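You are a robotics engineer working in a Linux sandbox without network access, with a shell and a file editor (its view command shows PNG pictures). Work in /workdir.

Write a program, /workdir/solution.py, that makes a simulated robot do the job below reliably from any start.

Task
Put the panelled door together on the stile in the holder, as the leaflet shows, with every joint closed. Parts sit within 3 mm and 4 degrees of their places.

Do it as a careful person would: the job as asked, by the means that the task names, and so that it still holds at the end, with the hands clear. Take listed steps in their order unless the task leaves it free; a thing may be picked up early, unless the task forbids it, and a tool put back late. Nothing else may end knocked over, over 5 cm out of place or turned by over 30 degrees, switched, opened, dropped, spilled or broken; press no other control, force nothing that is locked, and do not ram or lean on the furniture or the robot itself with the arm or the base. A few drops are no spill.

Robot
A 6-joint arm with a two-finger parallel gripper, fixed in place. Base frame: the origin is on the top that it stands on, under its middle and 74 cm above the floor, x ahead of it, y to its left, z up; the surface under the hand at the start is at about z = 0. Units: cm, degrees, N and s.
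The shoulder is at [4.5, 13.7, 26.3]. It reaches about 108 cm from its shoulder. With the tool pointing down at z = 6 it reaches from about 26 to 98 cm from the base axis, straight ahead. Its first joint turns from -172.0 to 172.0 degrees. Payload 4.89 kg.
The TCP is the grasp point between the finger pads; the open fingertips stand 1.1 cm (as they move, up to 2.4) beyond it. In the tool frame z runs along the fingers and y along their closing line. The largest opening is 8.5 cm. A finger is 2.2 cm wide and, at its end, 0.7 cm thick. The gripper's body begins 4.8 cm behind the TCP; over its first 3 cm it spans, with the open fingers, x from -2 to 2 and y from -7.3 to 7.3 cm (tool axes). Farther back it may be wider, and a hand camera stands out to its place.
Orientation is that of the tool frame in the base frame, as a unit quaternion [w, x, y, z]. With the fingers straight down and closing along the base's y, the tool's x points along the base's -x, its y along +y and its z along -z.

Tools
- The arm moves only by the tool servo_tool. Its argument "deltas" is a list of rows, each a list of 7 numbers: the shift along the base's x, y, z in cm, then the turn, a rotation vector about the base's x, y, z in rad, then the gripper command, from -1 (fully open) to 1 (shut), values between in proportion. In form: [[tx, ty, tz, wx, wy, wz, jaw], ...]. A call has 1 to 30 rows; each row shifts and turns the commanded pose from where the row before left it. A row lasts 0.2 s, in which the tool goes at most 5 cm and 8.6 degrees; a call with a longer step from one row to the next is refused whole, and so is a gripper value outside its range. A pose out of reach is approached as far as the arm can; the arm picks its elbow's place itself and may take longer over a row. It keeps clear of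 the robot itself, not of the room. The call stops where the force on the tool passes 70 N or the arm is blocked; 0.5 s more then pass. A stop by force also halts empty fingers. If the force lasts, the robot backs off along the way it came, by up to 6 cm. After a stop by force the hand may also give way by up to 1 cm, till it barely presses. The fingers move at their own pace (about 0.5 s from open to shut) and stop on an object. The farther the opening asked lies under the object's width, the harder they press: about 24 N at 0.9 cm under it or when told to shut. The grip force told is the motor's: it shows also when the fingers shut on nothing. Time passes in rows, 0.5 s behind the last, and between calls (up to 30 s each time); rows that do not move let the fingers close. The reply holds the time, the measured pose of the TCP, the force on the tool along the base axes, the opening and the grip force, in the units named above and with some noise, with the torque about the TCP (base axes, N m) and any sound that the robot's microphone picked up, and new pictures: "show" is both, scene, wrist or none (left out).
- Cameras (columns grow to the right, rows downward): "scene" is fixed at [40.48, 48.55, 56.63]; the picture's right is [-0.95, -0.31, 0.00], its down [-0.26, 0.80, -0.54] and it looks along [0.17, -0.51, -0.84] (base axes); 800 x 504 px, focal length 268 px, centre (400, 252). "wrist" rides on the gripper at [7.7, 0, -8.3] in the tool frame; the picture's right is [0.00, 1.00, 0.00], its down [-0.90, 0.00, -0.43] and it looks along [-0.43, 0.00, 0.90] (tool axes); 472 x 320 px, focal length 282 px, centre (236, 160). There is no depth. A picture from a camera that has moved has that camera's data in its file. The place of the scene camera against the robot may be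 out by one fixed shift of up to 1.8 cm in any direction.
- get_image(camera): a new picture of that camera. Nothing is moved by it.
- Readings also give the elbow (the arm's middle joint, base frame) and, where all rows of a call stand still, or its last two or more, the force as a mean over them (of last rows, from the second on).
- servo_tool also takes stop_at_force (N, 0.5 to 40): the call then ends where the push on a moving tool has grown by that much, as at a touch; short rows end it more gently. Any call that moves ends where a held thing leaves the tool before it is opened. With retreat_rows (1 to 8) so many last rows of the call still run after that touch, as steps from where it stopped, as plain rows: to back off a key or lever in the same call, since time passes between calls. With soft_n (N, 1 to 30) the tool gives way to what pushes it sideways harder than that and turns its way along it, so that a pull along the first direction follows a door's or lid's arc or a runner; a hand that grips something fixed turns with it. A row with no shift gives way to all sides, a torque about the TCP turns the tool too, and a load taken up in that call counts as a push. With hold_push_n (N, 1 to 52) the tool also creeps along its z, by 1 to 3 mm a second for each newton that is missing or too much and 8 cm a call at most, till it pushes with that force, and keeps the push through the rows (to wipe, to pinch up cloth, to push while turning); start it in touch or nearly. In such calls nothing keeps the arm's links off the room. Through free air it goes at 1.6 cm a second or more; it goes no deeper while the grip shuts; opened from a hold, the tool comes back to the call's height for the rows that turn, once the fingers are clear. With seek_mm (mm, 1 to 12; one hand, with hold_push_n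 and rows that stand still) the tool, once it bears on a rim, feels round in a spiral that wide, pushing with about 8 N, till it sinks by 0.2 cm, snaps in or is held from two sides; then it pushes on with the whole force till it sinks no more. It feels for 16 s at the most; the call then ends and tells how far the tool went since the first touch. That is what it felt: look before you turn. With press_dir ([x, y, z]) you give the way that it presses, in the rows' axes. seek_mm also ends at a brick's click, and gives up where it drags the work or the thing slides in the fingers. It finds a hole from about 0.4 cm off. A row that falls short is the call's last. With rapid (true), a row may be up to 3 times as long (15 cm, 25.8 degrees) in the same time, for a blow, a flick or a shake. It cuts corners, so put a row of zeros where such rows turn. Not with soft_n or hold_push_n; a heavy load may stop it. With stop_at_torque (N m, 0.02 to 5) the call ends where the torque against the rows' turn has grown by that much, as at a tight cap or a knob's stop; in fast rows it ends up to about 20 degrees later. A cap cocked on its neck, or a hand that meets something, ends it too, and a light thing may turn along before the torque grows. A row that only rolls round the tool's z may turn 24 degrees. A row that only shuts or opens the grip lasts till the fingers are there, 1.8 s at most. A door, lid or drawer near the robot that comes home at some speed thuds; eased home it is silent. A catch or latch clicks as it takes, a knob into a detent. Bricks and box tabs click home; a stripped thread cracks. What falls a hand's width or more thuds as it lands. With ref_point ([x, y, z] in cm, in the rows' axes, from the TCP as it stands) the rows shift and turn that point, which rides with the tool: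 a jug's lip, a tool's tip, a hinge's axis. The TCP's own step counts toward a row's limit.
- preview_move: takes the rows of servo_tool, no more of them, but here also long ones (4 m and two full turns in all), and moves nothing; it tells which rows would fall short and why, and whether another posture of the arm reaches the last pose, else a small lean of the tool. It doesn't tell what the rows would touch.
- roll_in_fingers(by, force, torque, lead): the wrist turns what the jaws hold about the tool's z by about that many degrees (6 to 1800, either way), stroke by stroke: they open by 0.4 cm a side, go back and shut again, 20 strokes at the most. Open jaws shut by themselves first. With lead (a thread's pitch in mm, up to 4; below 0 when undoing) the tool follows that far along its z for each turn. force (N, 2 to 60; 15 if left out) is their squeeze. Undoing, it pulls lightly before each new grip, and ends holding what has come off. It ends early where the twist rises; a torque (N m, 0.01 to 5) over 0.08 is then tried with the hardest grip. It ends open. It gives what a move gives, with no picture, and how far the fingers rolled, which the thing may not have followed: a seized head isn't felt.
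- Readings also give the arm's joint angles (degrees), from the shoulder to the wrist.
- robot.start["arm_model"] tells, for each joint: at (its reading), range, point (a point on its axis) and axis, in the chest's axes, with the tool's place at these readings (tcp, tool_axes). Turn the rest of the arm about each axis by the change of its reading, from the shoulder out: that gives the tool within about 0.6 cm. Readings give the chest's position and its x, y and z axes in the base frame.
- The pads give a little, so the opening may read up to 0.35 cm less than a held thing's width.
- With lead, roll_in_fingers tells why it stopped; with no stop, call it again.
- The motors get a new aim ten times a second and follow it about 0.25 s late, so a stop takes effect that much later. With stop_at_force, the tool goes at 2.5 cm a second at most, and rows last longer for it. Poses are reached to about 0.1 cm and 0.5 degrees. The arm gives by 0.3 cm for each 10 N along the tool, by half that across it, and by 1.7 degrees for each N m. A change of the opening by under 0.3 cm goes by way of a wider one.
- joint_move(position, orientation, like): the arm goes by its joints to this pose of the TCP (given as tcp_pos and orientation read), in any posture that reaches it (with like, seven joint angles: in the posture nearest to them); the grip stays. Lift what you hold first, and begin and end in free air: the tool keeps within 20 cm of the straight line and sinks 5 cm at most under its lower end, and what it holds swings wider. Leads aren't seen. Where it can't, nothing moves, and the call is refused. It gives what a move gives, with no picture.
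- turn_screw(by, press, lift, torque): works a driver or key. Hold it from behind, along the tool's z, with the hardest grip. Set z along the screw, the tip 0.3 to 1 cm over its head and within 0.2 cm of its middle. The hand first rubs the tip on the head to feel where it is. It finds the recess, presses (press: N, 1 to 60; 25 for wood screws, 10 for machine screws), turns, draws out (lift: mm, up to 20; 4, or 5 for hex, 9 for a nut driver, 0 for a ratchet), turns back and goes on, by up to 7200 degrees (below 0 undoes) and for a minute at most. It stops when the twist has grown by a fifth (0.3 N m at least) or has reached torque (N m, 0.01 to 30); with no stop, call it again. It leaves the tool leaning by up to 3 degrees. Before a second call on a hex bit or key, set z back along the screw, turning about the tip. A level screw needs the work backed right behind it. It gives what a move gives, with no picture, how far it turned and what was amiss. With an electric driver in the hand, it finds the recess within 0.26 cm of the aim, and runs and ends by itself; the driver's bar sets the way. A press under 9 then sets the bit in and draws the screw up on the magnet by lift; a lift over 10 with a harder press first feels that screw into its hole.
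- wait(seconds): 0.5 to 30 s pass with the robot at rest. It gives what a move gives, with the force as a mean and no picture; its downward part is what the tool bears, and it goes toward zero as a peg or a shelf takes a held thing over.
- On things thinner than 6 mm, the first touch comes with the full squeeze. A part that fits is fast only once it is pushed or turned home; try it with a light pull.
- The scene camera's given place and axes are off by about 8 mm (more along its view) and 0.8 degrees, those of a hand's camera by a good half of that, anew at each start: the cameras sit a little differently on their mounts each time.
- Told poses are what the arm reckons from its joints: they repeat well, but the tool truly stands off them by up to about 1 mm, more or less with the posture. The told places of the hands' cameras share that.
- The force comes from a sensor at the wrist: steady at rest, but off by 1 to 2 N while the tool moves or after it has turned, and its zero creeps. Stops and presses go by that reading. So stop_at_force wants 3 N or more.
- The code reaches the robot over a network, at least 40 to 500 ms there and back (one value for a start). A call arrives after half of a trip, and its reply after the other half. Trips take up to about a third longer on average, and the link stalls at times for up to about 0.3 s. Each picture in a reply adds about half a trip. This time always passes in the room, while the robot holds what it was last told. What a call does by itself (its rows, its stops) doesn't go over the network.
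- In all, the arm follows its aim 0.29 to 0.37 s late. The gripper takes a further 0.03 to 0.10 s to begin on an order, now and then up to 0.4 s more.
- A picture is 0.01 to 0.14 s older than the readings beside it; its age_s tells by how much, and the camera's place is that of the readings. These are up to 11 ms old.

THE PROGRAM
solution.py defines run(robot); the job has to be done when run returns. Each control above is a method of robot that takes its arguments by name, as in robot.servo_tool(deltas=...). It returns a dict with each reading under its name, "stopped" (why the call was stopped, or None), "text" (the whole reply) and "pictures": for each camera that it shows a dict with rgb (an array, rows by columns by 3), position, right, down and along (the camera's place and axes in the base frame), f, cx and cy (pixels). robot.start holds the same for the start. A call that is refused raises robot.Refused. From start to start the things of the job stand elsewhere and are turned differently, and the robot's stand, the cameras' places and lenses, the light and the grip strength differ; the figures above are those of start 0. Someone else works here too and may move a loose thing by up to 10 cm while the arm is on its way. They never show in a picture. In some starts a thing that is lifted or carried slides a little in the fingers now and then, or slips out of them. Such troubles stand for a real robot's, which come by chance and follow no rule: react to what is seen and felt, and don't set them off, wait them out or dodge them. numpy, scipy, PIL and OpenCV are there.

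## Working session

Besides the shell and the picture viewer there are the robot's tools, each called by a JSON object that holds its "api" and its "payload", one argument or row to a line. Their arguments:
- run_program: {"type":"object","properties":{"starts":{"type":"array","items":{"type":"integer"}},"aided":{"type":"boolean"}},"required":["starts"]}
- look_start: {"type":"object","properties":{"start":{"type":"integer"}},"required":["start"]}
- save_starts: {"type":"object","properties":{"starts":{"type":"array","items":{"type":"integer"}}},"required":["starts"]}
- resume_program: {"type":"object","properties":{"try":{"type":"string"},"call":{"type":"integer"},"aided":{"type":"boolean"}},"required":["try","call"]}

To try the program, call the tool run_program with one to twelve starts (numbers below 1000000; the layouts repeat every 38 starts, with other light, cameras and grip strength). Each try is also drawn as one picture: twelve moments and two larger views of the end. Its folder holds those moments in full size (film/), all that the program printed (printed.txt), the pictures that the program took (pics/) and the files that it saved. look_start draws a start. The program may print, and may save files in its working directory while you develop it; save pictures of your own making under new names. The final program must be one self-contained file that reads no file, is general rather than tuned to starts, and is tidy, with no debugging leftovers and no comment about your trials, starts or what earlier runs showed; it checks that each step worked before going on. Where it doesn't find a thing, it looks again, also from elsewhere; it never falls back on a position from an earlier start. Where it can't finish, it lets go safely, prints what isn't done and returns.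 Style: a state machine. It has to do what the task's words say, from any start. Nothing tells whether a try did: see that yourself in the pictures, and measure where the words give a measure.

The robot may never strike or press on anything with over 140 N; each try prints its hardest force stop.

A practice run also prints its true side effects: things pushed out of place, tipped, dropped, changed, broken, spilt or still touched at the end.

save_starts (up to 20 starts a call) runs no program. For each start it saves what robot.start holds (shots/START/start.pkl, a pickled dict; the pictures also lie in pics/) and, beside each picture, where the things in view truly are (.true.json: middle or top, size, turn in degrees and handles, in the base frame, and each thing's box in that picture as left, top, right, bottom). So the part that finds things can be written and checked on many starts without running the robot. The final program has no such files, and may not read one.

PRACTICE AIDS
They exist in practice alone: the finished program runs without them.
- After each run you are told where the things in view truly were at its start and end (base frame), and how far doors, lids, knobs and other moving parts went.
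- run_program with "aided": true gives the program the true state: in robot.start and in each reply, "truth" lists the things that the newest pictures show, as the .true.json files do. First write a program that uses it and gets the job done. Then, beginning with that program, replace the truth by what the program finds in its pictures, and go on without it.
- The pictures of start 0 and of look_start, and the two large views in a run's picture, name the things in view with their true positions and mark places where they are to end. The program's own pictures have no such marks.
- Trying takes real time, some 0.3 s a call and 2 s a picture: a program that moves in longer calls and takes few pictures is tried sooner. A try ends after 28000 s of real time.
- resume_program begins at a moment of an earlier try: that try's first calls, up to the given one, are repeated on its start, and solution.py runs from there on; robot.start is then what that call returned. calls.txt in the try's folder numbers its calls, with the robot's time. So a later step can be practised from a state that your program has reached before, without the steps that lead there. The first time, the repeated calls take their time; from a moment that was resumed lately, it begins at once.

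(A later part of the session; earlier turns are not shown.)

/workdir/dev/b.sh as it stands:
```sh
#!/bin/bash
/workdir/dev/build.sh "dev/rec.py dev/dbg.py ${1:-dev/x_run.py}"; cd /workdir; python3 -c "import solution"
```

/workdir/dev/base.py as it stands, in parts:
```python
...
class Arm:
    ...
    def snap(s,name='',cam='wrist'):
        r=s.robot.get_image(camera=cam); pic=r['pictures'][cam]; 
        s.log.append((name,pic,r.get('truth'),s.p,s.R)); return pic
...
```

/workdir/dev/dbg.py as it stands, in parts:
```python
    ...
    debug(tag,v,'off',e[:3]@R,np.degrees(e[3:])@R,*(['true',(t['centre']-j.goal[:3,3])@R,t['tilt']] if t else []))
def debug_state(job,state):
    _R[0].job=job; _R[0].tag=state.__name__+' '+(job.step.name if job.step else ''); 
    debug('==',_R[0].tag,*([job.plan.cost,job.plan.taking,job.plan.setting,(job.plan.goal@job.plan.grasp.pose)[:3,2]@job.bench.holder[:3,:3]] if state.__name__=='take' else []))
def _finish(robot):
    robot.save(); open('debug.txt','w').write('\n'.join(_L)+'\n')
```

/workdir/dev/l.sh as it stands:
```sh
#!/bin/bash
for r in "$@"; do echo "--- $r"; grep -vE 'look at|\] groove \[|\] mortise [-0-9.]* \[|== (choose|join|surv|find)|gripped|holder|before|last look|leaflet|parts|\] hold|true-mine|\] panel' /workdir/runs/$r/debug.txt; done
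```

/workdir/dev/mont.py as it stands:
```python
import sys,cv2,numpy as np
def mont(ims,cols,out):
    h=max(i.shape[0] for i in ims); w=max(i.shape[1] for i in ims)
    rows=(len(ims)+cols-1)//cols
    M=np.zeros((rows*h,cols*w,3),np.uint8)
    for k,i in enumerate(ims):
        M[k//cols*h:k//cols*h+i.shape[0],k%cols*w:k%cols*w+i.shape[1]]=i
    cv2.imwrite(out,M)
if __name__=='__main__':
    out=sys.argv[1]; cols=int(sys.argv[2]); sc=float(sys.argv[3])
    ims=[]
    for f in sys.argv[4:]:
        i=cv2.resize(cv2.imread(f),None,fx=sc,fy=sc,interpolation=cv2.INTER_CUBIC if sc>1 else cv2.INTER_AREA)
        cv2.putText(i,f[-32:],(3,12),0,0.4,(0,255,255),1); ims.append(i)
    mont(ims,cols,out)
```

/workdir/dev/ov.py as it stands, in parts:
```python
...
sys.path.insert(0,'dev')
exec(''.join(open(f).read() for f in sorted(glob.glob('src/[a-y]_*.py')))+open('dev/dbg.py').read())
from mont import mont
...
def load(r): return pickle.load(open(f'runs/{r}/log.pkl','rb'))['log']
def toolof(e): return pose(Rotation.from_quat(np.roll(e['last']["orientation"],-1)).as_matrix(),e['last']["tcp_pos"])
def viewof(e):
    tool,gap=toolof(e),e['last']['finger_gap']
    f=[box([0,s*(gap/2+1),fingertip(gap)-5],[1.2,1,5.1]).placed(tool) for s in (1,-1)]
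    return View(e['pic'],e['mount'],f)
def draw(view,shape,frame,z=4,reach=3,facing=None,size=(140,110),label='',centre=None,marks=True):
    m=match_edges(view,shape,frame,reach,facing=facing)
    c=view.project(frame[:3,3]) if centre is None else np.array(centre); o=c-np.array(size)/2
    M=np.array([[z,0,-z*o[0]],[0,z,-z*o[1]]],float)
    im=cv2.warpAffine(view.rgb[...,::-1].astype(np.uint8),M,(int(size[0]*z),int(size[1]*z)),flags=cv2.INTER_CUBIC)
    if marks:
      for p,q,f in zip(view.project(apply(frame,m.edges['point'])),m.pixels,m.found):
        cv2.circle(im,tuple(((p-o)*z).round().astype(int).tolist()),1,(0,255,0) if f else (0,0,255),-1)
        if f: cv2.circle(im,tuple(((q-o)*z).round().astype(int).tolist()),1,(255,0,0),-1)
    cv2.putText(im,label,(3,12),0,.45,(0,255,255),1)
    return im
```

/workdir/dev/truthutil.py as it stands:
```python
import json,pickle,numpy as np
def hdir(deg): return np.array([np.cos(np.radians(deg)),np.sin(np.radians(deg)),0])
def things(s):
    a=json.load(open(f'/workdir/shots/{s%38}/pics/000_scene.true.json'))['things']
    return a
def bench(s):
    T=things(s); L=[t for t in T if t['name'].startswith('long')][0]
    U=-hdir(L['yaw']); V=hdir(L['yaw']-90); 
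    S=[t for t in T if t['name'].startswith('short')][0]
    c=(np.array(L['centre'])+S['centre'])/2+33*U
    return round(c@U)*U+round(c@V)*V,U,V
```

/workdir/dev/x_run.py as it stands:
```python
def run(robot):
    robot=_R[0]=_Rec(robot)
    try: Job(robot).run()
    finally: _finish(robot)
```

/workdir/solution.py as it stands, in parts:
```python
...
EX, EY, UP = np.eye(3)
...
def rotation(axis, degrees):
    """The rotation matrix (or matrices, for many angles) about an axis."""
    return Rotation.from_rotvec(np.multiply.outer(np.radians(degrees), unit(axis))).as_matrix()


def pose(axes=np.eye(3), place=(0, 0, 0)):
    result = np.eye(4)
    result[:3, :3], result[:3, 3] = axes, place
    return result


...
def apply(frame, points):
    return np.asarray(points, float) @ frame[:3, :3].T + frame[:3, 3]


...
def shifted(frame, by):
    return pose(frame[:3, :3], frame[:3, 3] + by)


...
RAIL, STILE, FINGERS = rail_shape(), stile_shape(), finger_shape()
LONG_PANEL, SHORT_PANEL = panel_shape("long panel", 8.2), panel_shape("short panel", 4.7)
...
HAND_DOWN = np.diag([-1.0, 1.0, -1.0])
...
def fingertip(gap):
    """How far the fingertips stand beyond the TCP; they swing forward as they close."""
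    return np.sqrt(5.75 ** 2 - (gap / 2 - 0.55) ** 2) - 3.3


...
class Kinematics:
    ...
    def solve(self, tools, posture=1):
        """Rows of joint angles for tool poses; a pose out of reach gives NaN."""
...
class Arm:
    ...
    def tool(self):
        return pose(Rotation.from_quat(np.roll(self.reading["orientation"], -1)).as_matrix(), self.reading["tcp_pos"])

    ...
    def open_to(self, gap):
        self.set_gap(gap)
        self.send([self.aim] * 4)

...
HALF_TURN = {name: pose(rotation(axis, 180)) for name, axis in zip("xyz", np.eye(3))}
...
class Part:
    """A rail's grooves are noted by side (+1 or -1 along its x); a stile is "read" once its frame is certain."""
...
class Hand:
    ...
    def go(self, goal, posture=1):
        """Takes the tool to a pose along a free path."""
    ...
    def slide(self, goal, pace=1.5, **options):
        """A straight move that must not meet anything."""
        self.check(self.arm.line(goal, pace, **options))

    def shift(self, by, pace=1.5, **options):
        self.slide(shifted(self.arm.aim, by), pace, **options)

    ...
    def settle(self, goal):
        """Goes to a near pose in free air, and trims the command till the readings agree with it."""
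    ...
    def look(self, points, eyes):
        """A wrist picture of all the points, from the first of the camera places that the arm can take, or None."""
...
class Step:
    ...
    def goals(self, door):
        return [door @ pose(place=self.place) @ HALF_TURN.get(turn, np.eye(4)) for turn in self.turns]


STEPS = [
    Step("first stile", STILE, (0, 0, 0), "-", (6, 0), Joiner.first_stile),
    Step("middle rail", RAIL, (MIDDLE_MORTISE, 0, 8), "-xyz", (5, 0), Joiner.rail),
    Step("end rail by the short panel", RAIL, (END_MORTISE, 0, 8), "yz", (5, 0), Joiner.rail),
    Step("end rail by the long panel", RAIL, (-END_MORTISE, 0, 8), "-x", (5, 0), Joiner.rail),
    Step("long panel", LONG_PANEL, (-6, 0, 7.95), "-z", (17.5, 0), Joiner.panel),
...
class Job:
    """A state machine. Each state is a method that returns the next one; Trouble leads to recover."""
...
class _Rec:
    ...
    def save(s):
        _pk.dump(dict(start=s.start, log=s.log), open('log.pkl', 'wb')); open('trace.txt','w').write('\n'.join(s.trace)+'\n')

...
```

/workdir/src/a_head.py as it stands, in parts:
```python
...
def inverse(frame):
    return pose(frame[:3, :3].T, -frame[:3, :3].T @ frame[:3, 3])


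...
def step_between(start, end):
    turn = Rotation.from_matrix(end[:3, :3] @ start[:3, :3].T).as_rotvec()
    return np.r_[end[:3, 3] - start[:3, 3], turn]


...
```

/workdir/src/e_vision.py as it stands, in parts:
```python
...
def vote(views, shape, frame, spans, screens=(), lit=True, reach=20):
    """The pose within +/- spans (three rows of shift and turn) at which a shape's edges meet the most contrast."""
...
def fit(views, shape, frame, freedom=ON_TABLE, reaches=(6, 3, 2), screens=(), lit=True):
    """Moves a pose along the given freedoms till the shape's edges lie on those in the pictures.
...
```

```bash
cd /workdir && for s in 1 7; do echo "-- $s"; dev/l.sh 020_start$s | cut -c1-120 | sed -n '/take long panel/,$p' | head -60; done
```

```text
-- 1
[213] == take long panel 1.23 1.0 1.0 [0,0,-1.0]
[233] sink 14.0 off [0.09,0.07,13.96] [-0.12,0.13,-0.01] true [0.04,0.12,14.05] 0
[234] sink 12.2 off [0.08,0.12,12.17] [-0.12,0.13,-0.01] true [0.04,0.12,12.25] 0
[237] sink -0.88 off [0.07,0.08,-0.02] [-0.02,0.09,-0.01] true [0.11,0.05,0.15] 0
[239] sink -0.88 off [0.08,0.07,-0.02] [-0.02,0.09,-0.01] true [0.11,0.05,0.15] 0
[247] == take short panel 8.32 -1.0 1.0 [0,0,-1.0]
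[268] sink 14.0 off [-0.02,0,13.98] [-0.32,-0.19,0.1] true [-0.01,-0.01,14.05] 0
[269] sink 12.2 off [-0.01,-0.03,12.78] [-0.27,-0.08,0.1] true [-0.01,-0.01,12.85] 0
[274] sink 12.2 off [-0.01,0.03,12.78] [-0.32,-0.19,-0.99] true [-0.01,-0.01,12.85] 0
[279] sink 12.2 off [-0.02,-0.04,12.8] [-0.27,-0.08,1.02] true [-0.01,-0.01,12.95] 0
[284] sink 12.2 off [0,0.04,12.79] [-0.44,0.11,1.12] true [0.06,0.06,12.85] 0
[289] sink 12.2 off [-0.01,-0.05,12.74] [-0.45,-0.5,-0.98] true [-0.01,-0.01,12.85] 1
[294] sink 12.2 off [-0.02,0.08,12.12] [-0.3,-0.44,-0.01] true [-0.01,0.13,12.25] 1
[297] sink -0.88 off [0.03,0.09,0.0] [-0.27,-0.08,0.1] true [0.06,0.06,0.15] 0
[299] sink -0.88 off [-0.05,0.07,-0.01] [-0.17,-0.12,0.1] true [-0.08,0.06,0.15] 0
[307] == take closing stile 2.57 1.0 1.0 [0.26,0.97,0.0]
[328] sink 1.4 off [0.06,-0.02,2.03] [0.1,-0.15,0.08] true [0.1,-0.16,2.1] 180
[333] sink 1.4 off [-0.02,0.06,2.06] [0.35,-0.2,-0.34] true [-0.04,-0.02,2.1] 180
[338] sink 1.4 off [-0.04,-0.08,2.05] [-0.26,-0.13,0.08] true [-0.04,-0.16,2.1] 179
[343] sink 1.4 off [0.05,0.12,1.97] [0.32,0.56,-0.0] true [0.1,-0.02,2.0] 179
[348] sink 1.4 off [0.05,-0.04,2.05] [0.1,-0.15,-0.08] true [0.03,-0.23,2.1] 180
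[353] sink 1.4 off [-0.08,0.11,2.04] [0.03,-0.11,0.25] true [-0.04,-0.02,2.1] 180
[358] sink 1.4 off [-0.07,0.02,2.04] [0.35,-0.2,0.84] true [-0.11,-0.09,2.1] 180
[363] sink 1.4 off [-0.05,0.07,2.05] [0.35,-0.2,-0.34] true [-0.11,-0.09,2.1] 180
[368] sink 1.4 off [0.04,-0.12,2.03] [-0.08,-0.14,-0.0] true [0.03,-0.23,2.1] 180
[373] sink 1.4 off [-0.06,0.19,2.02] [0.2,-0.3,-0.51] true [-0.11,0.05,2.1] 180
[378] sink 1.4 off [-0.08,-0.2,2.06] [-0.26,-0.13,0.43] true [-0.11,-0.37,2.1] 179
[383] sink 1.4 off [0.01,0.21,2.0] [0.37,0.16,0.49] true [0.03,0.05,2.1] 180
[388] sink 1.4 off [-0.05,-0.17,2.02] [0.35,-0.2,-0.49] true [-0.04,-0.3,2.1] 180
[393] sink 1.4 off [-0.06,0.22,2.01] [0.13,-0.26,-0.18] true [-0.11,0.05,2.1] 180
[398] sink 1.4 off [-0.07,-0.08,2.04] [0.21,-0.12,0.84] true [-0.11,-0.23,2.1] 180
[403] sink 1.4 off [-0.05,0.08,2.05] [-0.12,-0.21,-0.59] true [-0.11,-0.09,2.1] 180
[408] sink 1.4 off [-0.08,-0.21,2.06] [0.57,-0.14,0.33] true [-0.11,-0.37,2.1] 180
[413] sink 1.4 off [0.01,0.25,2.03] [0.05,0.25,0.25] true [-0.04,0.12,2.1] 179
[418] sink 1.4 off [-0.05,0.11,2.06] [0.28,-0.16,0.82] true [-0.04,-0.02,2.1] 180
[423] sink 1.4 off [0,0.03,2.03] [-0.08,-0.14,-0.67] true [-0.04,-0.16,2.1] 180
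[428] sink 1.4 off [-0.02,-0.24,2.06] [0.06,-0.22,-0.16] true [0.03,-0.37,2.1] 180
[433] sink 1.4 off [-0.03,0.33,2.05] [0.35,0.45,0.25] true [-0.04,0.12,2.1] 179
[438] sink 1.4 off [0,0.02,2.0] [0.39,0.52,0.84] true [-0.04,-0.16,2.1] 179
[443] sink 1.4 off [-0.05,0.02,2.05] [0.24,-0.23,-0.59] true [-0.04,-0.16,2.1] 180
[448] sink 1.4 off [-0.07,-0.21,2.03] [0.1,-0.15,0.08] true [-0.04,-0.3,2.1] 180
[449] TROUBLE the stile does not find its way in
-- 7
[205] == take long panel 1.21 1.0 1.0 [0,0,-1.0]
[224] sink 14.0 off [0.03,-0.02,13.86] [0,-0.08,0.25] true [0,0.01,13.96] 0
[225] sink 12.2 off [0.02,-0.02,12.73] [0.08,-0.32,0.25] true [0,0.01,12.86] 1
[230] sink 12.2 off [0.04,0.05,12.8] [0.16,0.41,-0.23] true [0.1,0.01,12.96] 0
[235] sink 12.2 off [0.09,-0.08,12.69] [0,-0.4,1.06] true [0.1,-0.09,12.76] 1
[240] sink 12.2 off [0.06,0.04,12.66] [-0.16,-0.24,1.06] true [0.1,0.11,12.76] 1
[245] sink 12.2 off [0.02,-0.11,12.36] [-0.16,-0.73,-0.07] true [0.1,-0.09,12.46] 3
[246] sink -0.88 off [-0.37,-0.14,8.3] [-0.24,0.32,0.01] true [0.3,-0.09,8.86] 27
[248] sink -0.88 off [-0.37,-0.18,7.51] [-0.16,0.89,-0.07] true [0.4,-0.19,8.16] 31
[250] sink -0.88 off [-0.01,-0.19,6.89] [-0.32,-1.86,0.09] true [0.7,-0.19,7.66] 34
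[252] sink -0.88 off [0.18,-0.26,6.4] [-0.41,-4.37,0.09] true [0.9,-0.29,7.16] 37
[254] sink -0.88 off [0.31,-0.26,5.7] [-0.33,-6.4,-0.07] true [1.0,-0.3,6.46] 39
[256] sink -0.88 off [0.28,-0.34,5.28] [-0.57,-6.97,-0.07] true [1.0,-0.3,6.06] 40
[264] == take short panel 4.8 1.0 1.0 [-0.5,0,-0.87]
[283] sink 14.0 off [-0.07,-0.01,13.91] [0.05,0.1,0.1] true [0,0.02,14.06] 0
[284] sink 12.2 off [-0.02,0,13.77] [0.05,0.1,0.1] true [0,0.02,13.86] 0
[289] sink 12.2 off [-0.05,-0.02,13.72] [0.02,0.28,-0.65] true [0,0.02,13.86] 0
[294] sink 12.2 off [-0.1,-0.09,13.69] [0.16,0.43,1.16] true [-0.1,-0.08,13.76] 1
[299] sink 12.2 off [-0.12,0.11,13.67] [0.22,0.85,1.06] true [-0.1,0.12,13.76] 1
[304] sink 12.2 off [-0.09,-0.06,13.7] [0.27,0.1,-0.97] true [-0.1,-0.08,13.76] 1
[309] sink 12.2 off [-0.14,0.05,13.68] [-0.11,0.26,0.14] true [-0.1,0.12,13.76] 1
[314] sink 12.2 off [-0.12,0,13.63] [0.47,0.69,2.0] true [-0.1,0.02,13.76] 2
[319] sink 12.2 off [-0.14,-0.05,13.67] [0.1,0.1,-1.6] true [-0.1,0.02,13.76] 1
[324] sink 12.2 off [-0.12,-0.2,13.62] [0.15,0.51,0.15] true [-0.1,-0.18,13.76] 2
[329] sink 12.2 off [-0.17,0.12,13.61] [0.08,0.95,-1.67] true [-0.1,0.12,13.76] 2
[334] sink 12.2 off [-0.08,-0.18,13.71] [0.13,-0.16,2.0] true [-0.1,-0.18,13.76] 1
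[339] sink 12.2 off [-0.11,0.09,13.66] [-0.2,0.18,2.01] true [-0.1,0.12,13.76] 1
[344] sink 12.2 off [-0.15,-0.18,13.63] [0.36,0.67,-1.58] true [-0.2,-0.18,13.76] 2
[349] sink 12.2 off [-0.1,0.26,13.68] [0.21,-0.08,-0.54] true [-0.09,0.32,13.76] 1
[354] sink 12.2 off [-0.08,-0.18,13.65] [-0.03,0.1,2.97] true [-0.1,-0.18,13.76] 2
[359] sink 12.2 off [-0.17,-0.01,13.61] [0.08,0.69,-2.6] true [-0.2,0.02,13.66] 2
[364] sink 12.2 off [-0.11,-0.28,13.63] [0.3,0.26,1.04] true [-0.1,-0.28,13.76] 2
[369] sink 12.2 off [-0.12,0.24,13.62] [0.04,0.51,1.02] true [-0.1,0.22,13.66] 2
[374] sink 12.2 off [-0.14,0.01,13.63] [-0.35,0.18,2.72] true [-0.2,0.02,13.76] 2
[379] sink 12.2 off [-0.16,-0.13,13.64] [-0.35,0.18,-2.98] true [-0.2,-0.08,13.76] 2
[384] sink 12.2 off [-0.09,-0.21,13.64] [-0.05,0.26,-0.89] true [-0.1,-0.18,13.76] 2
[389] sink 12.2 off [-0.09,0.28,13.57] [-0.11,0.77,0.14] true [-0.09,0.32,13.66] 3
[394] sink 12.2 off [-0.11,-0.02,13.6] [0.16,0.28,3.67] true [-0.2,0.02,13.66] 2
[399] sink 12.2 off [-0.14,-0.06,13.6] [0.24,0.2,-3.9] true [-0.2,-0.08,13.76] 3
[404] sink 12.2 off [-0.09,-0.29,13.61] [-0.02,0.28,-0.14] true [-0.1,-0.28,13.76] 3
[405] TROUBLE the short panel does not find its way in
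```

```bash
cd /workdir && python3 - <<'E'
p='dev/dbg.py'; s=open(p).read()
s=s.replace("def debug_state(job,state):\n","""_SNAP={}
def _snap(job):
    b=job.bench; P=lambda p:(p.shape.name,{k:v for k,v in vars(p).items() if k!='shape'})
    return copy.deepcopy(dict(b={k:v for k,v in vars(b).items() if k not in ('loose','fitted')},loose=[P(p) for p in b.loose],fitted={k:P(p) for k,p in b.fitted.items()},mount=job.hand.mount,jaw=job.hand.arm.jaw))
def _restore(job,d):
    S={s.name:s for s in (RAIL,STILE,LONG_PANEL,SHORT_PANEL)}; P=lambda p:Part(S[p[0]],**p[1]); b=job.bench
    vars(b).update(d['b']); b.loose=[P(p) for p in d['loose']]; b.fitted={k:P(p) for k,p in d['fitted'].items()}; job.hand.mount=d['mount']; job.hand.arm.jaw=d['jaw']
def debug_state(job,state):
    if not job.hand.held: _SNAP[_R[0].n]=_snap(job)
""")
s=s.replace("    robot.save();","    robot.save(); _pk.dump(_SNAP,open('snap.pkl','wb'));")
s+='''
_RESUME=None
def _begin(robot):
    robot=_R[0]=_Rec(robot); job=Job(robot); robot.job=job
    if _RESUME:
        import base64; _restore(job,_pk.loads(base64.b64decode(_RESUME))); job.find_holder=job.choose
    return robot,job
'''
open(p,'w').write(s)
open('dev/x_run.py','w').write('''def run(robot):
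    robot,job=_begin(robot)
    try: job.run()
    finally: _finish(robot)
''')
open('dev/r.sh','w').write('''#!/bin/bash
# r.sh run call [runfile]
cd /workdir; dev/b.sh $3; python3 -c "
import pickle,base64
S=pickle.load(open('runs/$1/snap.pkl','rb')); print('_RESUME=',base64.b64encode(pickle.dumps(S[$2])))" >> solution.py
''')
E
chmod +x dev/r.sh; grep '==' runs/020_start1/debug.txt | tail -4; sed -n '300,304p' runs/020_start1/calls.txt | cut -c1-150
cat > /tmp/mk.py <<'E'
exec(open('dev/ov.py').read())
L=load('020_start1'); e=[e for e in L if e['tag'].startswith('take closing')][0]
D=e['door']; H=e['holder']
lf=[t for t in tu.things(1) if t['name']=='leaflet'][0]
fit_={st.name:(st.shape.name,dict(pose=st.goals(D)[0])) for st in STEPS[:-1]}
S={302:dict(b=dict(holder=H,door=D,leaflet=pose(rotation(UP,lf['yaw']),[*lf['centre'][:2],0]),rack=H@pose(place=[-33,0,0]),surveyed=True),loose=[('stile',dict(pose=e['part'],read=True))],fitted=fit_,mount=e['mount'],jaw=0.4)}
pickle.dump(S,open('runs/020_start1/snap.pkl','wb'))
E
python3 /tmp/mk.py
cat > dev/x_play.py <<'E'
def run(robot):
    robot,job=_begin(robot); hand=job.hand; arm=hand.arm; D=job.bench.door
    try:
        for eye in ([-15.5,-11,17],[-27,0,17],[-22,-6,24]):
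            robot.tag='tenon'; hand.look(apply(D,[[-15.5,0,15.5]]),[apply(D,np.array(eye)+[0,0,k]) for k in (0,2,4,7)])
        arm.open_to(0)
        for x,dirs in ((-15.5,(EY,-EY,EX,-EX)),(3.5,(EY,-EY,EX,-EX))):
            for d in dirs:
                half=1.03 if d[1] else 2.3
                T=D@pose(HAND_DOWN,np.array([x,0,15.3+fingertip(0)])-d*(half+0.6))
                if np.isnan(arm.kinematics.solve(T)[0,0]): T=T@HALF_TURN['z']
                hand.go(shifted(T,3*UP)); hand.settle(T); hand.slide(arm.aim,rest=3); t0=arm.torque; w=D[:3,:3]@d; out=[]
                for k in range(14):
                    hand.shift(w*(0.15 if k else 0.5),pace=0.15,rest=3)
                    f=np.dot(arm.torque-t0,np.cross(UP,w))/16
                    out.append((round(float(np.dot(arm.tool[:3,3]-T[:3,3],w)-0.6),2),round(float(f),1)))
                    if abs(f)>3: break
                print(x,d,out)
                hand.slide(T); hand.shift(3*UP)
    finally: _finish(robot)
E
dev/r.sh 020_start1 302 dev/x_play.py
```

```text
[261] == join short panel
[302] == choose short panel
[307] == take closing stile 2.57 1.0 1.0 [0.26,0.97,0.0]
[321] == join closing stile
300 650.1 s servo_tool
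301 652.0 s servo_tool
302 654.4 s servo_tool
303 656.5 s servo_tool
304 662.9 s servo_tool
```

{"api": "resume_program", "payload": {
  "try": "020_start1",
  "call": 302,
  "aided": true
}}

```text
start 1: the program ran to its end; ended at 900 s after 146 calls; force stops 0; side effects: none; picture: runs/021_start1/film.png
truly, at the start (base frame, cm): door stile middle [33.1, 7.2, 1.0], turned -121.0 degrees; end rail middle [55.5, 29.7, 1.0], turned -127.0 degrees; end rail middle [79.1, 36.8, 1.0], turned -167.0 degrees; twin-grooved rail middle [73.8, 27.6, 1.0], turned -133.0 degrees; long walnut panel middle [27.2, -21.6, 8.6], turned -135.0 degrees; short walnut panel middle [20.9, -15.2, 8.6], turned -135.0 degrees; door stile middle [48.8, -4.0, 2.0], turned -132.0 degrees; leaflet middle [82.9, 4.5, 13.3], turned -139.0 degrees
truly, at the end (base frame, cm): door stile middle [33.1, 7.2, 1.0], turned -121.0 degrees; end rail middle [36.5, -6.0, 11.2], turned 45.0 degrees; end rail middle [58.4, 15.9, 11.2], turned -135.0 degrees; twin-grooved rail middle [45.0, 2.5, 11.2], turned 45.0 degrees; long walnut panel middle [51.8, 9.3, 11.2], turned -135.0 degrees; short walnut panel middle [40.7, -1.9, 11.2], turned 45.0 degrees; door stile middle [47.5, 5.0, 3.2], turned -135.0 degrees; leaflet middle [82.9, 4.5, 13.3], turned -139.0 degrees
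-15.5 [0. 1. 0.] [(-0.13, 0.2), (0.06, 0.3), (0.25, 0.3), (0.35, 0.4), (0.55, 0.3), (0.69, 0.4), (0.84, 0.3), (1.0, 0.4), (1.14, 0.9), (1.27, 1.5), (1.42, 2.4), (1.51, 3.4)]
-15.5 [-0. -1. -0.] [(-0.15, 0.1), (0.06, 0.2), (0.15, 0.2), (0.34, 0.4), (0.51, 0.4), (0.67, 0.5), (0.81, 0.4), (0.91, 0.4), (1.12, 0.4), (1.27, 0.4), (1.42, 1.0), (1.56, 1.8), (1.71, 2.7), (1.83, 3.6)]
-15.5 [1. 0. 0.] [(-0.08, 0.0), (0.07, 0.8), (0.16, 0.7), (0.29, 2.6), (0.46, 3.1)]
-15.5 [-1. -0. -0.] [(-0.1, -0.1), (0.09, 0.1), (0.18, 0.1), (0.34, 0.1), (0.49, 0.5), (0.63, 1.2), (0.73, 1.7), (0.91, 2.3), (1.0, 2.9), (1.13, 3.8)]
3.5 [0. 1. 0.] [(-0.1, 0.2), (-0.02, 0.3), (0.18, 0.3), (0.34, 0.4), (0.51, 0.5), (0.7, 0.4), (0.78, 0.4), (0.97, 0.3), (1.07, 0.4), (1.25, 1.5), (1.42, 2.7), (1.5, 3.8)]
3.5 [-0. -1. -0.] [(-0.11, 0.1), (0.01, 0.2), (0.2, 0.2), (0.38, 0.4), (0.5, 0.5), (0.67, 0.5), (0.81, 0.4), (0.98, 0.3), (1.13, 0.4), (1.3, 0.4), (1.4, 1.4), (1.58, 2.3), (1.66, 2.9), (1.84, 4.5)]
3.5 [1. 0. 0.] [(-0.14, 0.0), (0.03, 0.1), (0.18, 0.8), (0.28, 0.7), (0.42, 0.9), (0.57, 0.8), (0.73, 2.0), (0.78, 2.4), (0.98, 3.6)]
3.5 [-1. -0. -0.] [(-0.09, 0.0), (0.06, 0.8), (0.14, 0.8), (0.3, 2.7), (0.44, 2.8), (0.51, 3.9)]
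```

```bash
cd /workdir && cat > /tmp/a.py <<'E'
exec(open('dev/ov.py').read())
ims=[]
for e in load('021_start1'):
    v=viewof(e); f=e['door']@pose(place=[-15.5,0,15])
    ims.append(draw(v,RAIL,f,size=(120,110),marks=False,label=str(apply(inverse(f),v.eye).round())))
mont(ims,3,'view/a.png')
E
sed -i 's/m=match_edges(view,shape,frame,reach,facing=facing)/m=Match(view,shape,frame,reach,lit=lit)/; s/facing=None,size/lit=False,size/; s/m.pixels,m.found/m.pixels+m.normals*m.offsets[:,None],m.found/' dev/ov.py; python3 /tmp/a.py
```

```text
(no output)
```

View /workdir/view/a.png

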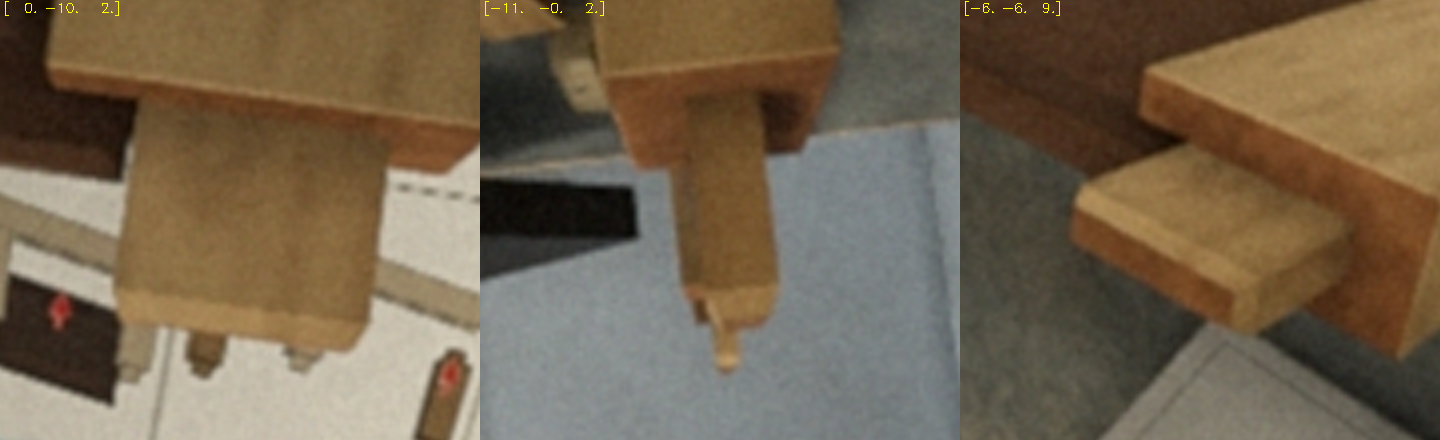

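```bash
cd /workdir && sed -n '11,26p' runs/021_start1/trace.txt | cut -c1-130; python3 - <<'E'
import pickle
L=pickle.load(open('runs/021_start1/log.pkl','rb'))
print(L['start'].keys()); 
L=pickle.load(open('runs/020_start1/log.pkl','rb'))['log']
e=[e for e in L if e['held']][0]; print(e['last']['text']); print(e['last'].keys())
E
```

```text
11 t=684.3 servo 2 [] p=[57.22,16.97,20.87] F=[-0.3,5.1,4.1] M=[-0.68,-0.07,-0.15] g=0.0/30.9  
12 t=685.5 servo 2 [] p=[57.18,16.92,20.8] F=[-0.2,6.3,3.7] M=[-0.84,-0.05,-0.14] g=0.0/30.3  
13 t=687.1 servo 4 [] p=[57.18,16.92,20.8] F=[0.3,5.9,4.1] M=[-0.79,0.01,-0.14] g=0.0/30.3  
14 t=689.3 servo 7 [] p=[57.52,16.6,20.79] F=[-0.5,5.5,4.8] M=[-0.72,-0.07,-0.15] g=0.0/30.0  
15 t=691.0 servo 4 [] p=[57.66,16.47,20.78] F=[-0.3,5.5,4.7] M=[-0.71,-0.03,-0.14] g=0.0/29.6  
16 t=692.6 servo 4 [] p=[57.79,16.34,20.78] F=[-0.9,5.7,4.6] M=[-0.75,-0.11,-0.15] g=0.0/30.7  
17 t=694.2 servo 4 [] p=[57.84,16.25,20.82] F=[-0.5,5.7,4.1] M=[-0.73,-0.05,-0.14] g=0.0/30.0  
18 t=695.9 servo 4 [] p=[58.01,16.13,20.8] F=[-0.7,5.6,3.6] M=[-0.73,-0.07,-0.15] g=0.0/30.5  
19 t=697.5 servo 4 [] p=[58.1,16.03,20.8] F=[-0.8,5.2,3.5] M=[-0.66,-0.09,-0.15] g=0.0/30.6  
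20 t=699.1 servo 4 [] p=[58.21,15.92,20.79] F=[-1.0,5.3,4.0] M=[-0.69,-0.12,-0.15] g=0.0/31.0  
21 t=700.8 servo 4 [] p=[58.31,15.8,20.8] F=[-1.4,5.7,4.3] M=[-0.73,-0.18,-0.14] g=0.0/30.4  
22 t=702.4 servo 4 [] p=[58.43,15.71,20.81] F=[-1.2,5.6,5.0] M=[-0.67,-0.08,-0.16] g=0.0/30.3  
23 t=704.0 servo 4 [] p=[58.52,15.62,20.83] F=[-1.6,6.9,5.2] M=[-0.78,-0.06,-0.15] g=0.0/31.1  
24 t=705.6 servo 4 [] p=[58.63,15.52,20.82] F=[-2.1,7.9,5.0] M=[-0.82,-0.03,-0.15] g=0.0/30.2  
25 t=707.2 servo 4 [] p=[58.7,15.47,20.81] F=[-2.4,8.5,4.8] M=[-0.79,0.03,-0.15] g=0.0/30.0  
26 t=708.5 servo 2 [] p=[57.29,16.92,20.79] F=[-0.3,4.9,5.1] M=[-0.63,-0.07,-0.13] g=0.0/30.3  
dict_keys(['stopped', 'text', 'clock', 'tcp_pos', 'orientation', 'wrist_force', 'moment', 'finger_gap', 'gripper_force', 'joint angles', 'elbow', "joints allow a turn about the tool's z of", 'chest position', 'chest axes', 'truth', 'pictures', 'arm_model'])
clock: 68.2
tcp_pos: [48.79, -3.96, 4.61]
orientation: [0.0, -0.407, 0.913, 0.0]
wrist_force: [-0.4, -0.2, 0.8]
mean force: [-0.02, 0.32, 1.06]
moment: [0.18, -0.1, 0.12]
finger_gap: 2.0
gripper_force: 38.1
joint angles: [-23.5, 23.2, 0.0, 135.8, 159.0, 90.0, -71.5]
elbow: [21.6, -6.0, 65.41]
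joints allow a turn about the tool's z of: [240.0, -100.0]
chest position: [0.01, -0.01, 26.3]
chest axes: [[1.0, 0.0, 0.0], [0.0, 1.0, 0.0], [0.0, 0.0, 1.0]]
dict_keys(['stopped', 'text', 'clock', 'tcp_pos', 'orientation', 'wrist_force', 'mean force', 'moment', 'finger_gap', 'gripper_force', 'joint angles', 'elbow', "joints allow a turn about the tool's z of", 'chest position', 'chest axes'])
```

```bash
cd /workdir && cat > dev/t_hold.py <<'E'
exec(open('dev/ov.py').read())
def measure(view,shape,frame,tool):
    y=tool[:3,1]; L=frame[:3,2] if shape is RAIL else frame[:3,0]; N=np.cross(y,L)
    freedom=np.array([[*N,0,0,0],[*L,0,0,0],[0,0,0,*y]])
    f=vote([view],shape,frame,freedom*[[1.2],[1.5],[0.06]],lit=False,reach=50)
    f=vote([view],shape,f,freedom*[[.3],[.3],[0.02]],lit=False)
    return fit([view],shape,f,freedom,(2,1.5),lit=False),N,L,y
ims=[]
for r in sys.argv[1:]:
    ref=None
    for e in load(r):
        if e['held'] not in ('rail','stile'): ref=None; continue
        shape=RAIL if e['held']=='rail' else STILE; T=toolof(e); v=viewof(e); c=T@e['hold']
        (f,sup,sides),N,L,y=measure(v,shape,c,T)
        d=step_between(c,f); t=min(e['truth'],key=lambda t:np.linalg.norm(c[:3,3]-t['centre'])); tr=t['centre']-c[:3,3]
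        m=np.array([d[:3]@N,d[:3]@L,np.degrees(d[3:]@y)]); tt=np.array([tr@N,tr@L])
        if ref is None: ref=m
        if e['tag'].startswith('join'):
            print(r[:3],r[9:],e['n'],e['tag'][5:13],f"{sup:.2f}",sides,'ref',ref.round(2),'diff',(m-ref).round(2),'true',tt.round(2))
            if shape is STILE: ims.append(draw(v,shape,f,z=1,size=(472,320),centre=(236,160),label=r))
mont(ims[:6],3,'view/a.png')
E
python3 dev/t_hold.py 020_start1 014_start0 015_start2 016_start0 016_start7 018_start6 018_start9 020_start7 014_start2
```

```text
020 1 40 first st 0.54 4 ref [-0.35 -0.   -0.81] diff [-0.21  0.    0.9 ] true [ 0.17 -0.14]
020 1 84 middle r 0.61 6 ref [-0.09  0.02 -0.75] diff [-0.26  0.18 -0.77] true [-0.05  0.01]
020 1 129 end rail 0.59 7 ref [-0.12 -0.08  0.56] diff [-0.16  0.   -0.38] true [-0.01  0.19]
020 1 183 end rail 0.51 6 ref [ 0.2  -0.11  0.28] diff [ 0.64 -0.48  1.4 ] true [-0.03 -0.06]
020 1 324 closing  0.55 2 ref [-0.67  0.   -2.94] diff [-0.19 -0.    6.18] true [-0.2 -0. ]
014 0 52 middle r 0.74 6 ref [ 0.25 -0.13  0.25] diff [-0.04 -0.8  -3.47] true [ 0.11 -0.77]
015 2 55 middle r 0.95 6 ref [ 0.28 -0.23 -0.02] diff [ 0.01 -0.27  0.36] true [ 0.32 -0.29]
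015 2 121 end rail 0.82 6 ref [ 0.09 -0.17 -0.48] diff [-0.03  0.1   0.4 ] true [-0.14  0.09]
016 0 52 middle r 0.79 6 ref [ 0.28 -0.1   0.17] diff [-0.23 -0.11 -0.47] true [ 0.   -0.25]
016 0 152 end rail 0.90 6 ref [-0.3   0.12 -1.4 ] diff [0.14 0.1  0.82] true [-0.14  0.19]
016 7 41 first st 0.32 4 ref [0.4  0.   1.21] diff [-1.52  0.13 -1.8 ] true [0.13 0.19]
016 7 86 middle r 0.68 6 ref [-0.94  0.48 -3.32] diff [ 0.04 -0.18  0.32] true [-0.1  -0.21]
016 7 129 end rail 0.50 6 ref [ 0.18 -0.15 -1.07] diff [ 0.86 -0.32 -2.16] true [0.1  0.11]
016 7 174 end rail 0.51 6 ref [-1.05  0.55 -3.11] diff [-0.03 -0.22 -0.11] true [-0.08 -0.3 ]
018 6 51 middle r 0.70 6 ref [ 0.69 -0.34 -2.03] diff [-1.88  0.45  0.69] true [-1.54  0.19]
018 6 105 end rail 0.48 7 ref [-0.18 -0.18  0.59] diff [ 0.04  0.07 -0.05] true [-0.16 -0.19]
018 9 40 first st 0.37 4 ref [-1.62  0.   -3.4 ] diff [3.04 0.02 7.04] true [-0.03 -0.06]
020 7 42 first st 0.38 4 ref [0.47 0.01 2.78] diff [-1.31 -0.02  0.91] true [0.13 0.07]
020 7 85 middle r 0.52 6 ref [-0.94  0.49 -2.97] diff [-0.03 -0.14  0.19] true [-0.07 -0.24]
020 7 129 end rail 0.53 6 ref [ 0.35 -0.2  -1.92] diff [ 0.62 -0.26 -1.19] true [0.15 0.06]
020 7 171 end rail 0.66 6 ref [-0.84  0.43 -2.63] diff [-0.19 -0.11 -0.57] true [-0.08 -0.25]
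014 2 55 middle r 0.89 6 ref [ 0.09 -0.11 -0.46] diff [-0.39  0.07 -1.13] true [-0.11  0.1 ]
014 2 89 end rail 0.51 7 ref [ 0.3  -0.11  3.24] diff [-0.29 -1.15 -2.46] true [-0.17  0.02]
014 2 152 end rail 0.91 6 ref [-0.71  0.34  0.8 ] diff [ 0.59 -0.13 -1.14] true [0.08 0.09]
```

View /workdir/view/a.png

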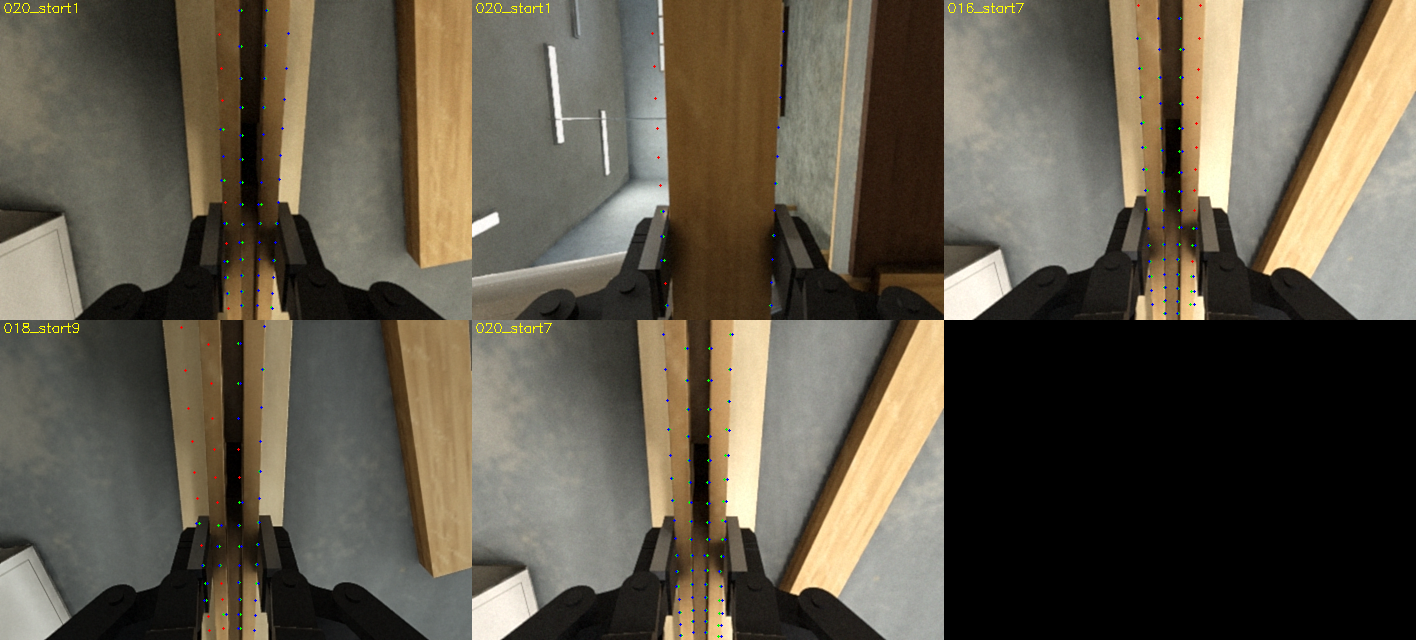

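```bash
cd /workdir && cat > dev/t_hold.py <<'E'
exec(open('dev/ov.py').read())
def axes(shape,frame,tool):
    y=tool[:3,1]; L=frame[:3,2] if shape is RAIL else frame[:3,0]; return np.cross(y,L),L,y
def first(view,shape,frame,tool):
    N,L,y=axes(shape,frame,tool)
    f=vote([view],shape,frame,np.array([[*(.4*y),0,0,0],[*(.6*L),0,0,0],[0,0,0,*(.03*N)]]),reach=30)
    return fit([view],shape,f,np.eye(6),(4,2,1.5))
def measure(view,shape,frame,tool):
    N,L,y=axes(shape,frame,tool)
    freedom=np.array([[*N,0,0,0],[*L,0,0,0],[0,0,0,*y]])
    f=vote([view],shape,frame,freedom*[[1.6],[1.6],[0.06]],lit=False,reach=60)
    f=vote([view],shape,f,freedom*[[.3],[.3],[0.02]],lit=False)
    return fit([view],shape,f,np.eye(6),(2,1.5),lit=False)
for r in sys.argv[1:]:
    ref=None
    for e in load(r):
        if e['held'] not in ('rail','stile'): ref=None; continue
        shape=RAIL if e['held']=='rail' else STILE; T=toolof(e); v=viewof(e); c=T@e['hold']; N,L,y=axes(shape,c,T)
        if ref is None:
            f,s0,_=first(v,shape,c,T); ref=inverse(T)@f; d0=step_between(c,f); continue
        f,sup,sides=measure(v,shape,T@ref,T)
        d=step_between(T@ref,f); t=min(e['truth'],key=lambda t:np.linalg.norm(c[:3,3]-t['centre'])); tr=t['centre']-c[:3,3]
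        m=np.array([d[:3]@N,d[:3]@L,np.degrees(d[3:]@y)]); tt=np.array([tr@N,tr@L])
        if e['tag'].startswith('join'):
            print(r[:3],r[9:],e['n'],e['tag'][5:13],f"{s0:.2f} {sup:.2f}",sides,np.round([d0[:3]@N,d0[:3]@L,d0[:3]@y],2),'diff',m.round(2),'true',(tt-t0).round(2))
        else: t0=tt
E
python3 dev/t_hold.py 020_start1 014_start0 015_start2 016_start0 016_start7 018_start6 018_start9 020_start7 014_start2; dev/l.sh 018_start6 | sed -n 3,10p;  sed -n '45,52p' runs/018_start6/trace.txt | cut -c1-200
```

```text
020 1 40 first st 0.92 0.91 4 [ 0.08  0.03 -0.25] diff [-0.01 -0.01  0.13] true [ 0.05 -0.04]
020 1 84 middle r 0.96 0.97 6 [ 0.09 -0.1  -0.05] diff [0.06 0.04 0.27] true [0.1  0.13]
020 1 129 end rail 0.84 0.81 7 [ 0.18 -0.01 -0.11] diff [-0.18  0.26  0.2 ] true [0.05 0.02]
020 1 183 end rail 0.96 0.54 6 [-0.08 -0.16  0.07] diff [ 0.74 -0.53  1.75] true [0.06 0.05]
020 1 324 closing  0.96 0.56 2 [-0.05 -0.01  0.04] diff [-0.88 -0.    2.57] true [-0.1 -0.1]
014 0 52 middle r 0.99 0.99 6 [ 0.1  -0.17  0.02] diff [ 0.02 -0.66 -0.28] true [ 0.2  -0.49]
015 2 55 middle r 0.99 0.95 6 [-0.1  -0.05 -0.04] diff [ 0.2  -0.37  0.81] true [ 0.4  -0.34]
015 2 121 end rail 0.95 0.82 6 [ 0.14 -0.06  0.01] diff [0.02 0.03 0.24] true [-0.05  0.01]
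016 0 52 middle r 0.98 0.99 6 [ 0.07 -0.21  0.02] diff [-0.14 -0.15 -0.15] true [0.12 0.03]
016 0 152 end rail 1.00 0.65 6 [-0.12 -0.19 -0.04] diff [-0.79  0.45 -1.67] true [-0.01  0.22]
016 7 41 first st 0.98 0.35 6 [-0.13 -0.    0.03] diff [0.26 0.19 0.01] true [ 0.02 -0.  ]
016 7 86 middle r 0.97 1.00 6 [-0.08 -0.19  0.17] diff [-0.01 -0.15  0.21] true [0.07 0.  ]
016 7 129 end rail 0.90 0.40 6 [-0.07  0.28  0.1 ] diff [-1.23  1.02 -2.9 ] true [-0.06  0.06]
016 7 174 end rail 0.92 1.00 6 [-0.11 -0.23  0.14] diff [-0.04 -0.23 -0.29] true [ 0.09 -0.01]
018 6 51 middle r 0.98 0.77 6 [-0.09  0.13 -0.1 ] diff [-0.6  -0.22 -1.96] true [-0.14 -0.07]
018 6 105 end rail 0.86 0.55 7 [ 0.06 -0.05 -0.08] diff [-0.22 -0.63  0.61] true [-0.09  0.03]
018 9 40 first st 0.93 0.82 6 [0.08 0.03 0.06] diff [ 0.18  0.06 -0.24] true [-0.1 -0.1]
020 7 42 first st 0.94 0.43 4 [-0.11 -0.01 -0.03] diff [-2.18  0.02 -3.32] true [0.02 0.08]
020 7 85 middle r 0.98 0.99 6 [-0.08 -0.19  0.17] diff [ 0.   -0.16  0.34] true [0.08 0.04]
020 7 129 end rail 0.90 0.52 6 [-0.08  0.3   0.11] diff [-1.39  0.82  2.98] true [ 0.07 -0.  ]
020 7 171 end rail 0.94 0.99 6 [-0.12 -0.22  0.15] diff [-0.05 -0.17 -0.17] true [ 0.06 -0.02]
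014 2 55 middle r 0.98 0.99 6 [-0.08 -0.01 -0.02] diff [-0.23  0.01 -0.43] true [-0.05  0.  ]
014 2 89 end rail 0.98 0.52 7 [ 0.18 -0.02  0.09] diff [ 0.07 -1.2   1.58] true [-0.06 -0.05]
014 2 152 end rail 0.98 0.42 6 [-0.01  0.07  0.1 ] diff [0.62 1.16 3.01] true [-0.02  0.1 ]
[34] == take middle rail 1.29 1.0 1.0 [0,-0.71,-0.71]
[55] sink 1.4 off [0.52,-0.54,1.4] [-0.47,0.32,-0.22] true [0.56,-2.08,1.22] 0
[58] sink 1.4 off [0.51,0.06,1.39] [-0.47,0.32,-0.22] true [0.56,-1.48,1.22] 0
[61] sink 1.4 off [0.51,0.66,2.33] [-0.47,0.21,-0.18] true [0.56,-0.88,2.12] 0
[75] rub 13 off [0.48,1.65,1.5] [-0.47,0.21,-0.18] true [0.56,0.12,1.32] 2
[82] rub 5 off [0.03,1.61,0.32] [-0.36,0.11,-0.13] true [0.06,0.12,0.12] 2
[84] sink -1.2 off [0.05,1.67,0.33] [-1.09,0.06,-0.24] true [0.06,0.12,0.12] 2
[87] == take end rail by the short panel 8.13 1.0 1.0 [0,0.87,-0.5]
45 get_image {'camera': 'wrist'}
46 t=84.4 servo 5 [] p=[29.71,71.19,4.5] F=[0.0,-0.1,-1.2] M=[0.02,-0.05,0.0] g=4.0/43.4  true-mine(tool)=[-0.86,-0.04,1.25] y-88.0 t90 z[0.4,2.5]
47 t=85.9 servo 4 [] p=[29.72,71.17,10.01] F=[0.1,-0.2,-1.1] M=[0.02,-0.04,0.01] g=4.0/43.9  true-mine(tool)=[-0.81,-0.06,1.18] y-88.0 t90 z[6.0,8.0]
48 get_image {'camera': 'wrist'}
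49 t=92.8 servo 30 [] p=[29.64,36.61,17.22] F=[0.9,-2.3,-3.7] M=[0.31,-0.1,0.0] g=4.0/44.6  true-mine(tool)=[-0.99,-0.02,1.23] y99.0 t8 z[7.9,24.3]
50 t=94.3 servo 4 [] p=[28.86,34.09,17.53] F=[1.0,-2.9,-3.9] M=[0.4,-0.09,0.02] g=4.0/43.8  true-mine(tool)=[-0.95,0.09,1.22] y91.0 t0 z[8.4,24.4]
51 get_image {'camera': 'wrist'}
52 t=95.8 servo 3 [] p=[28.87,34.09,15.56] F=[1.3,-3.2,-4.2] M=[0.45,-0.08,0.08] g=4.0/43.9  true-mine(tool)=[-0.92,0.09,1.24] y91.0 t0 z[6.4,22.4]
```

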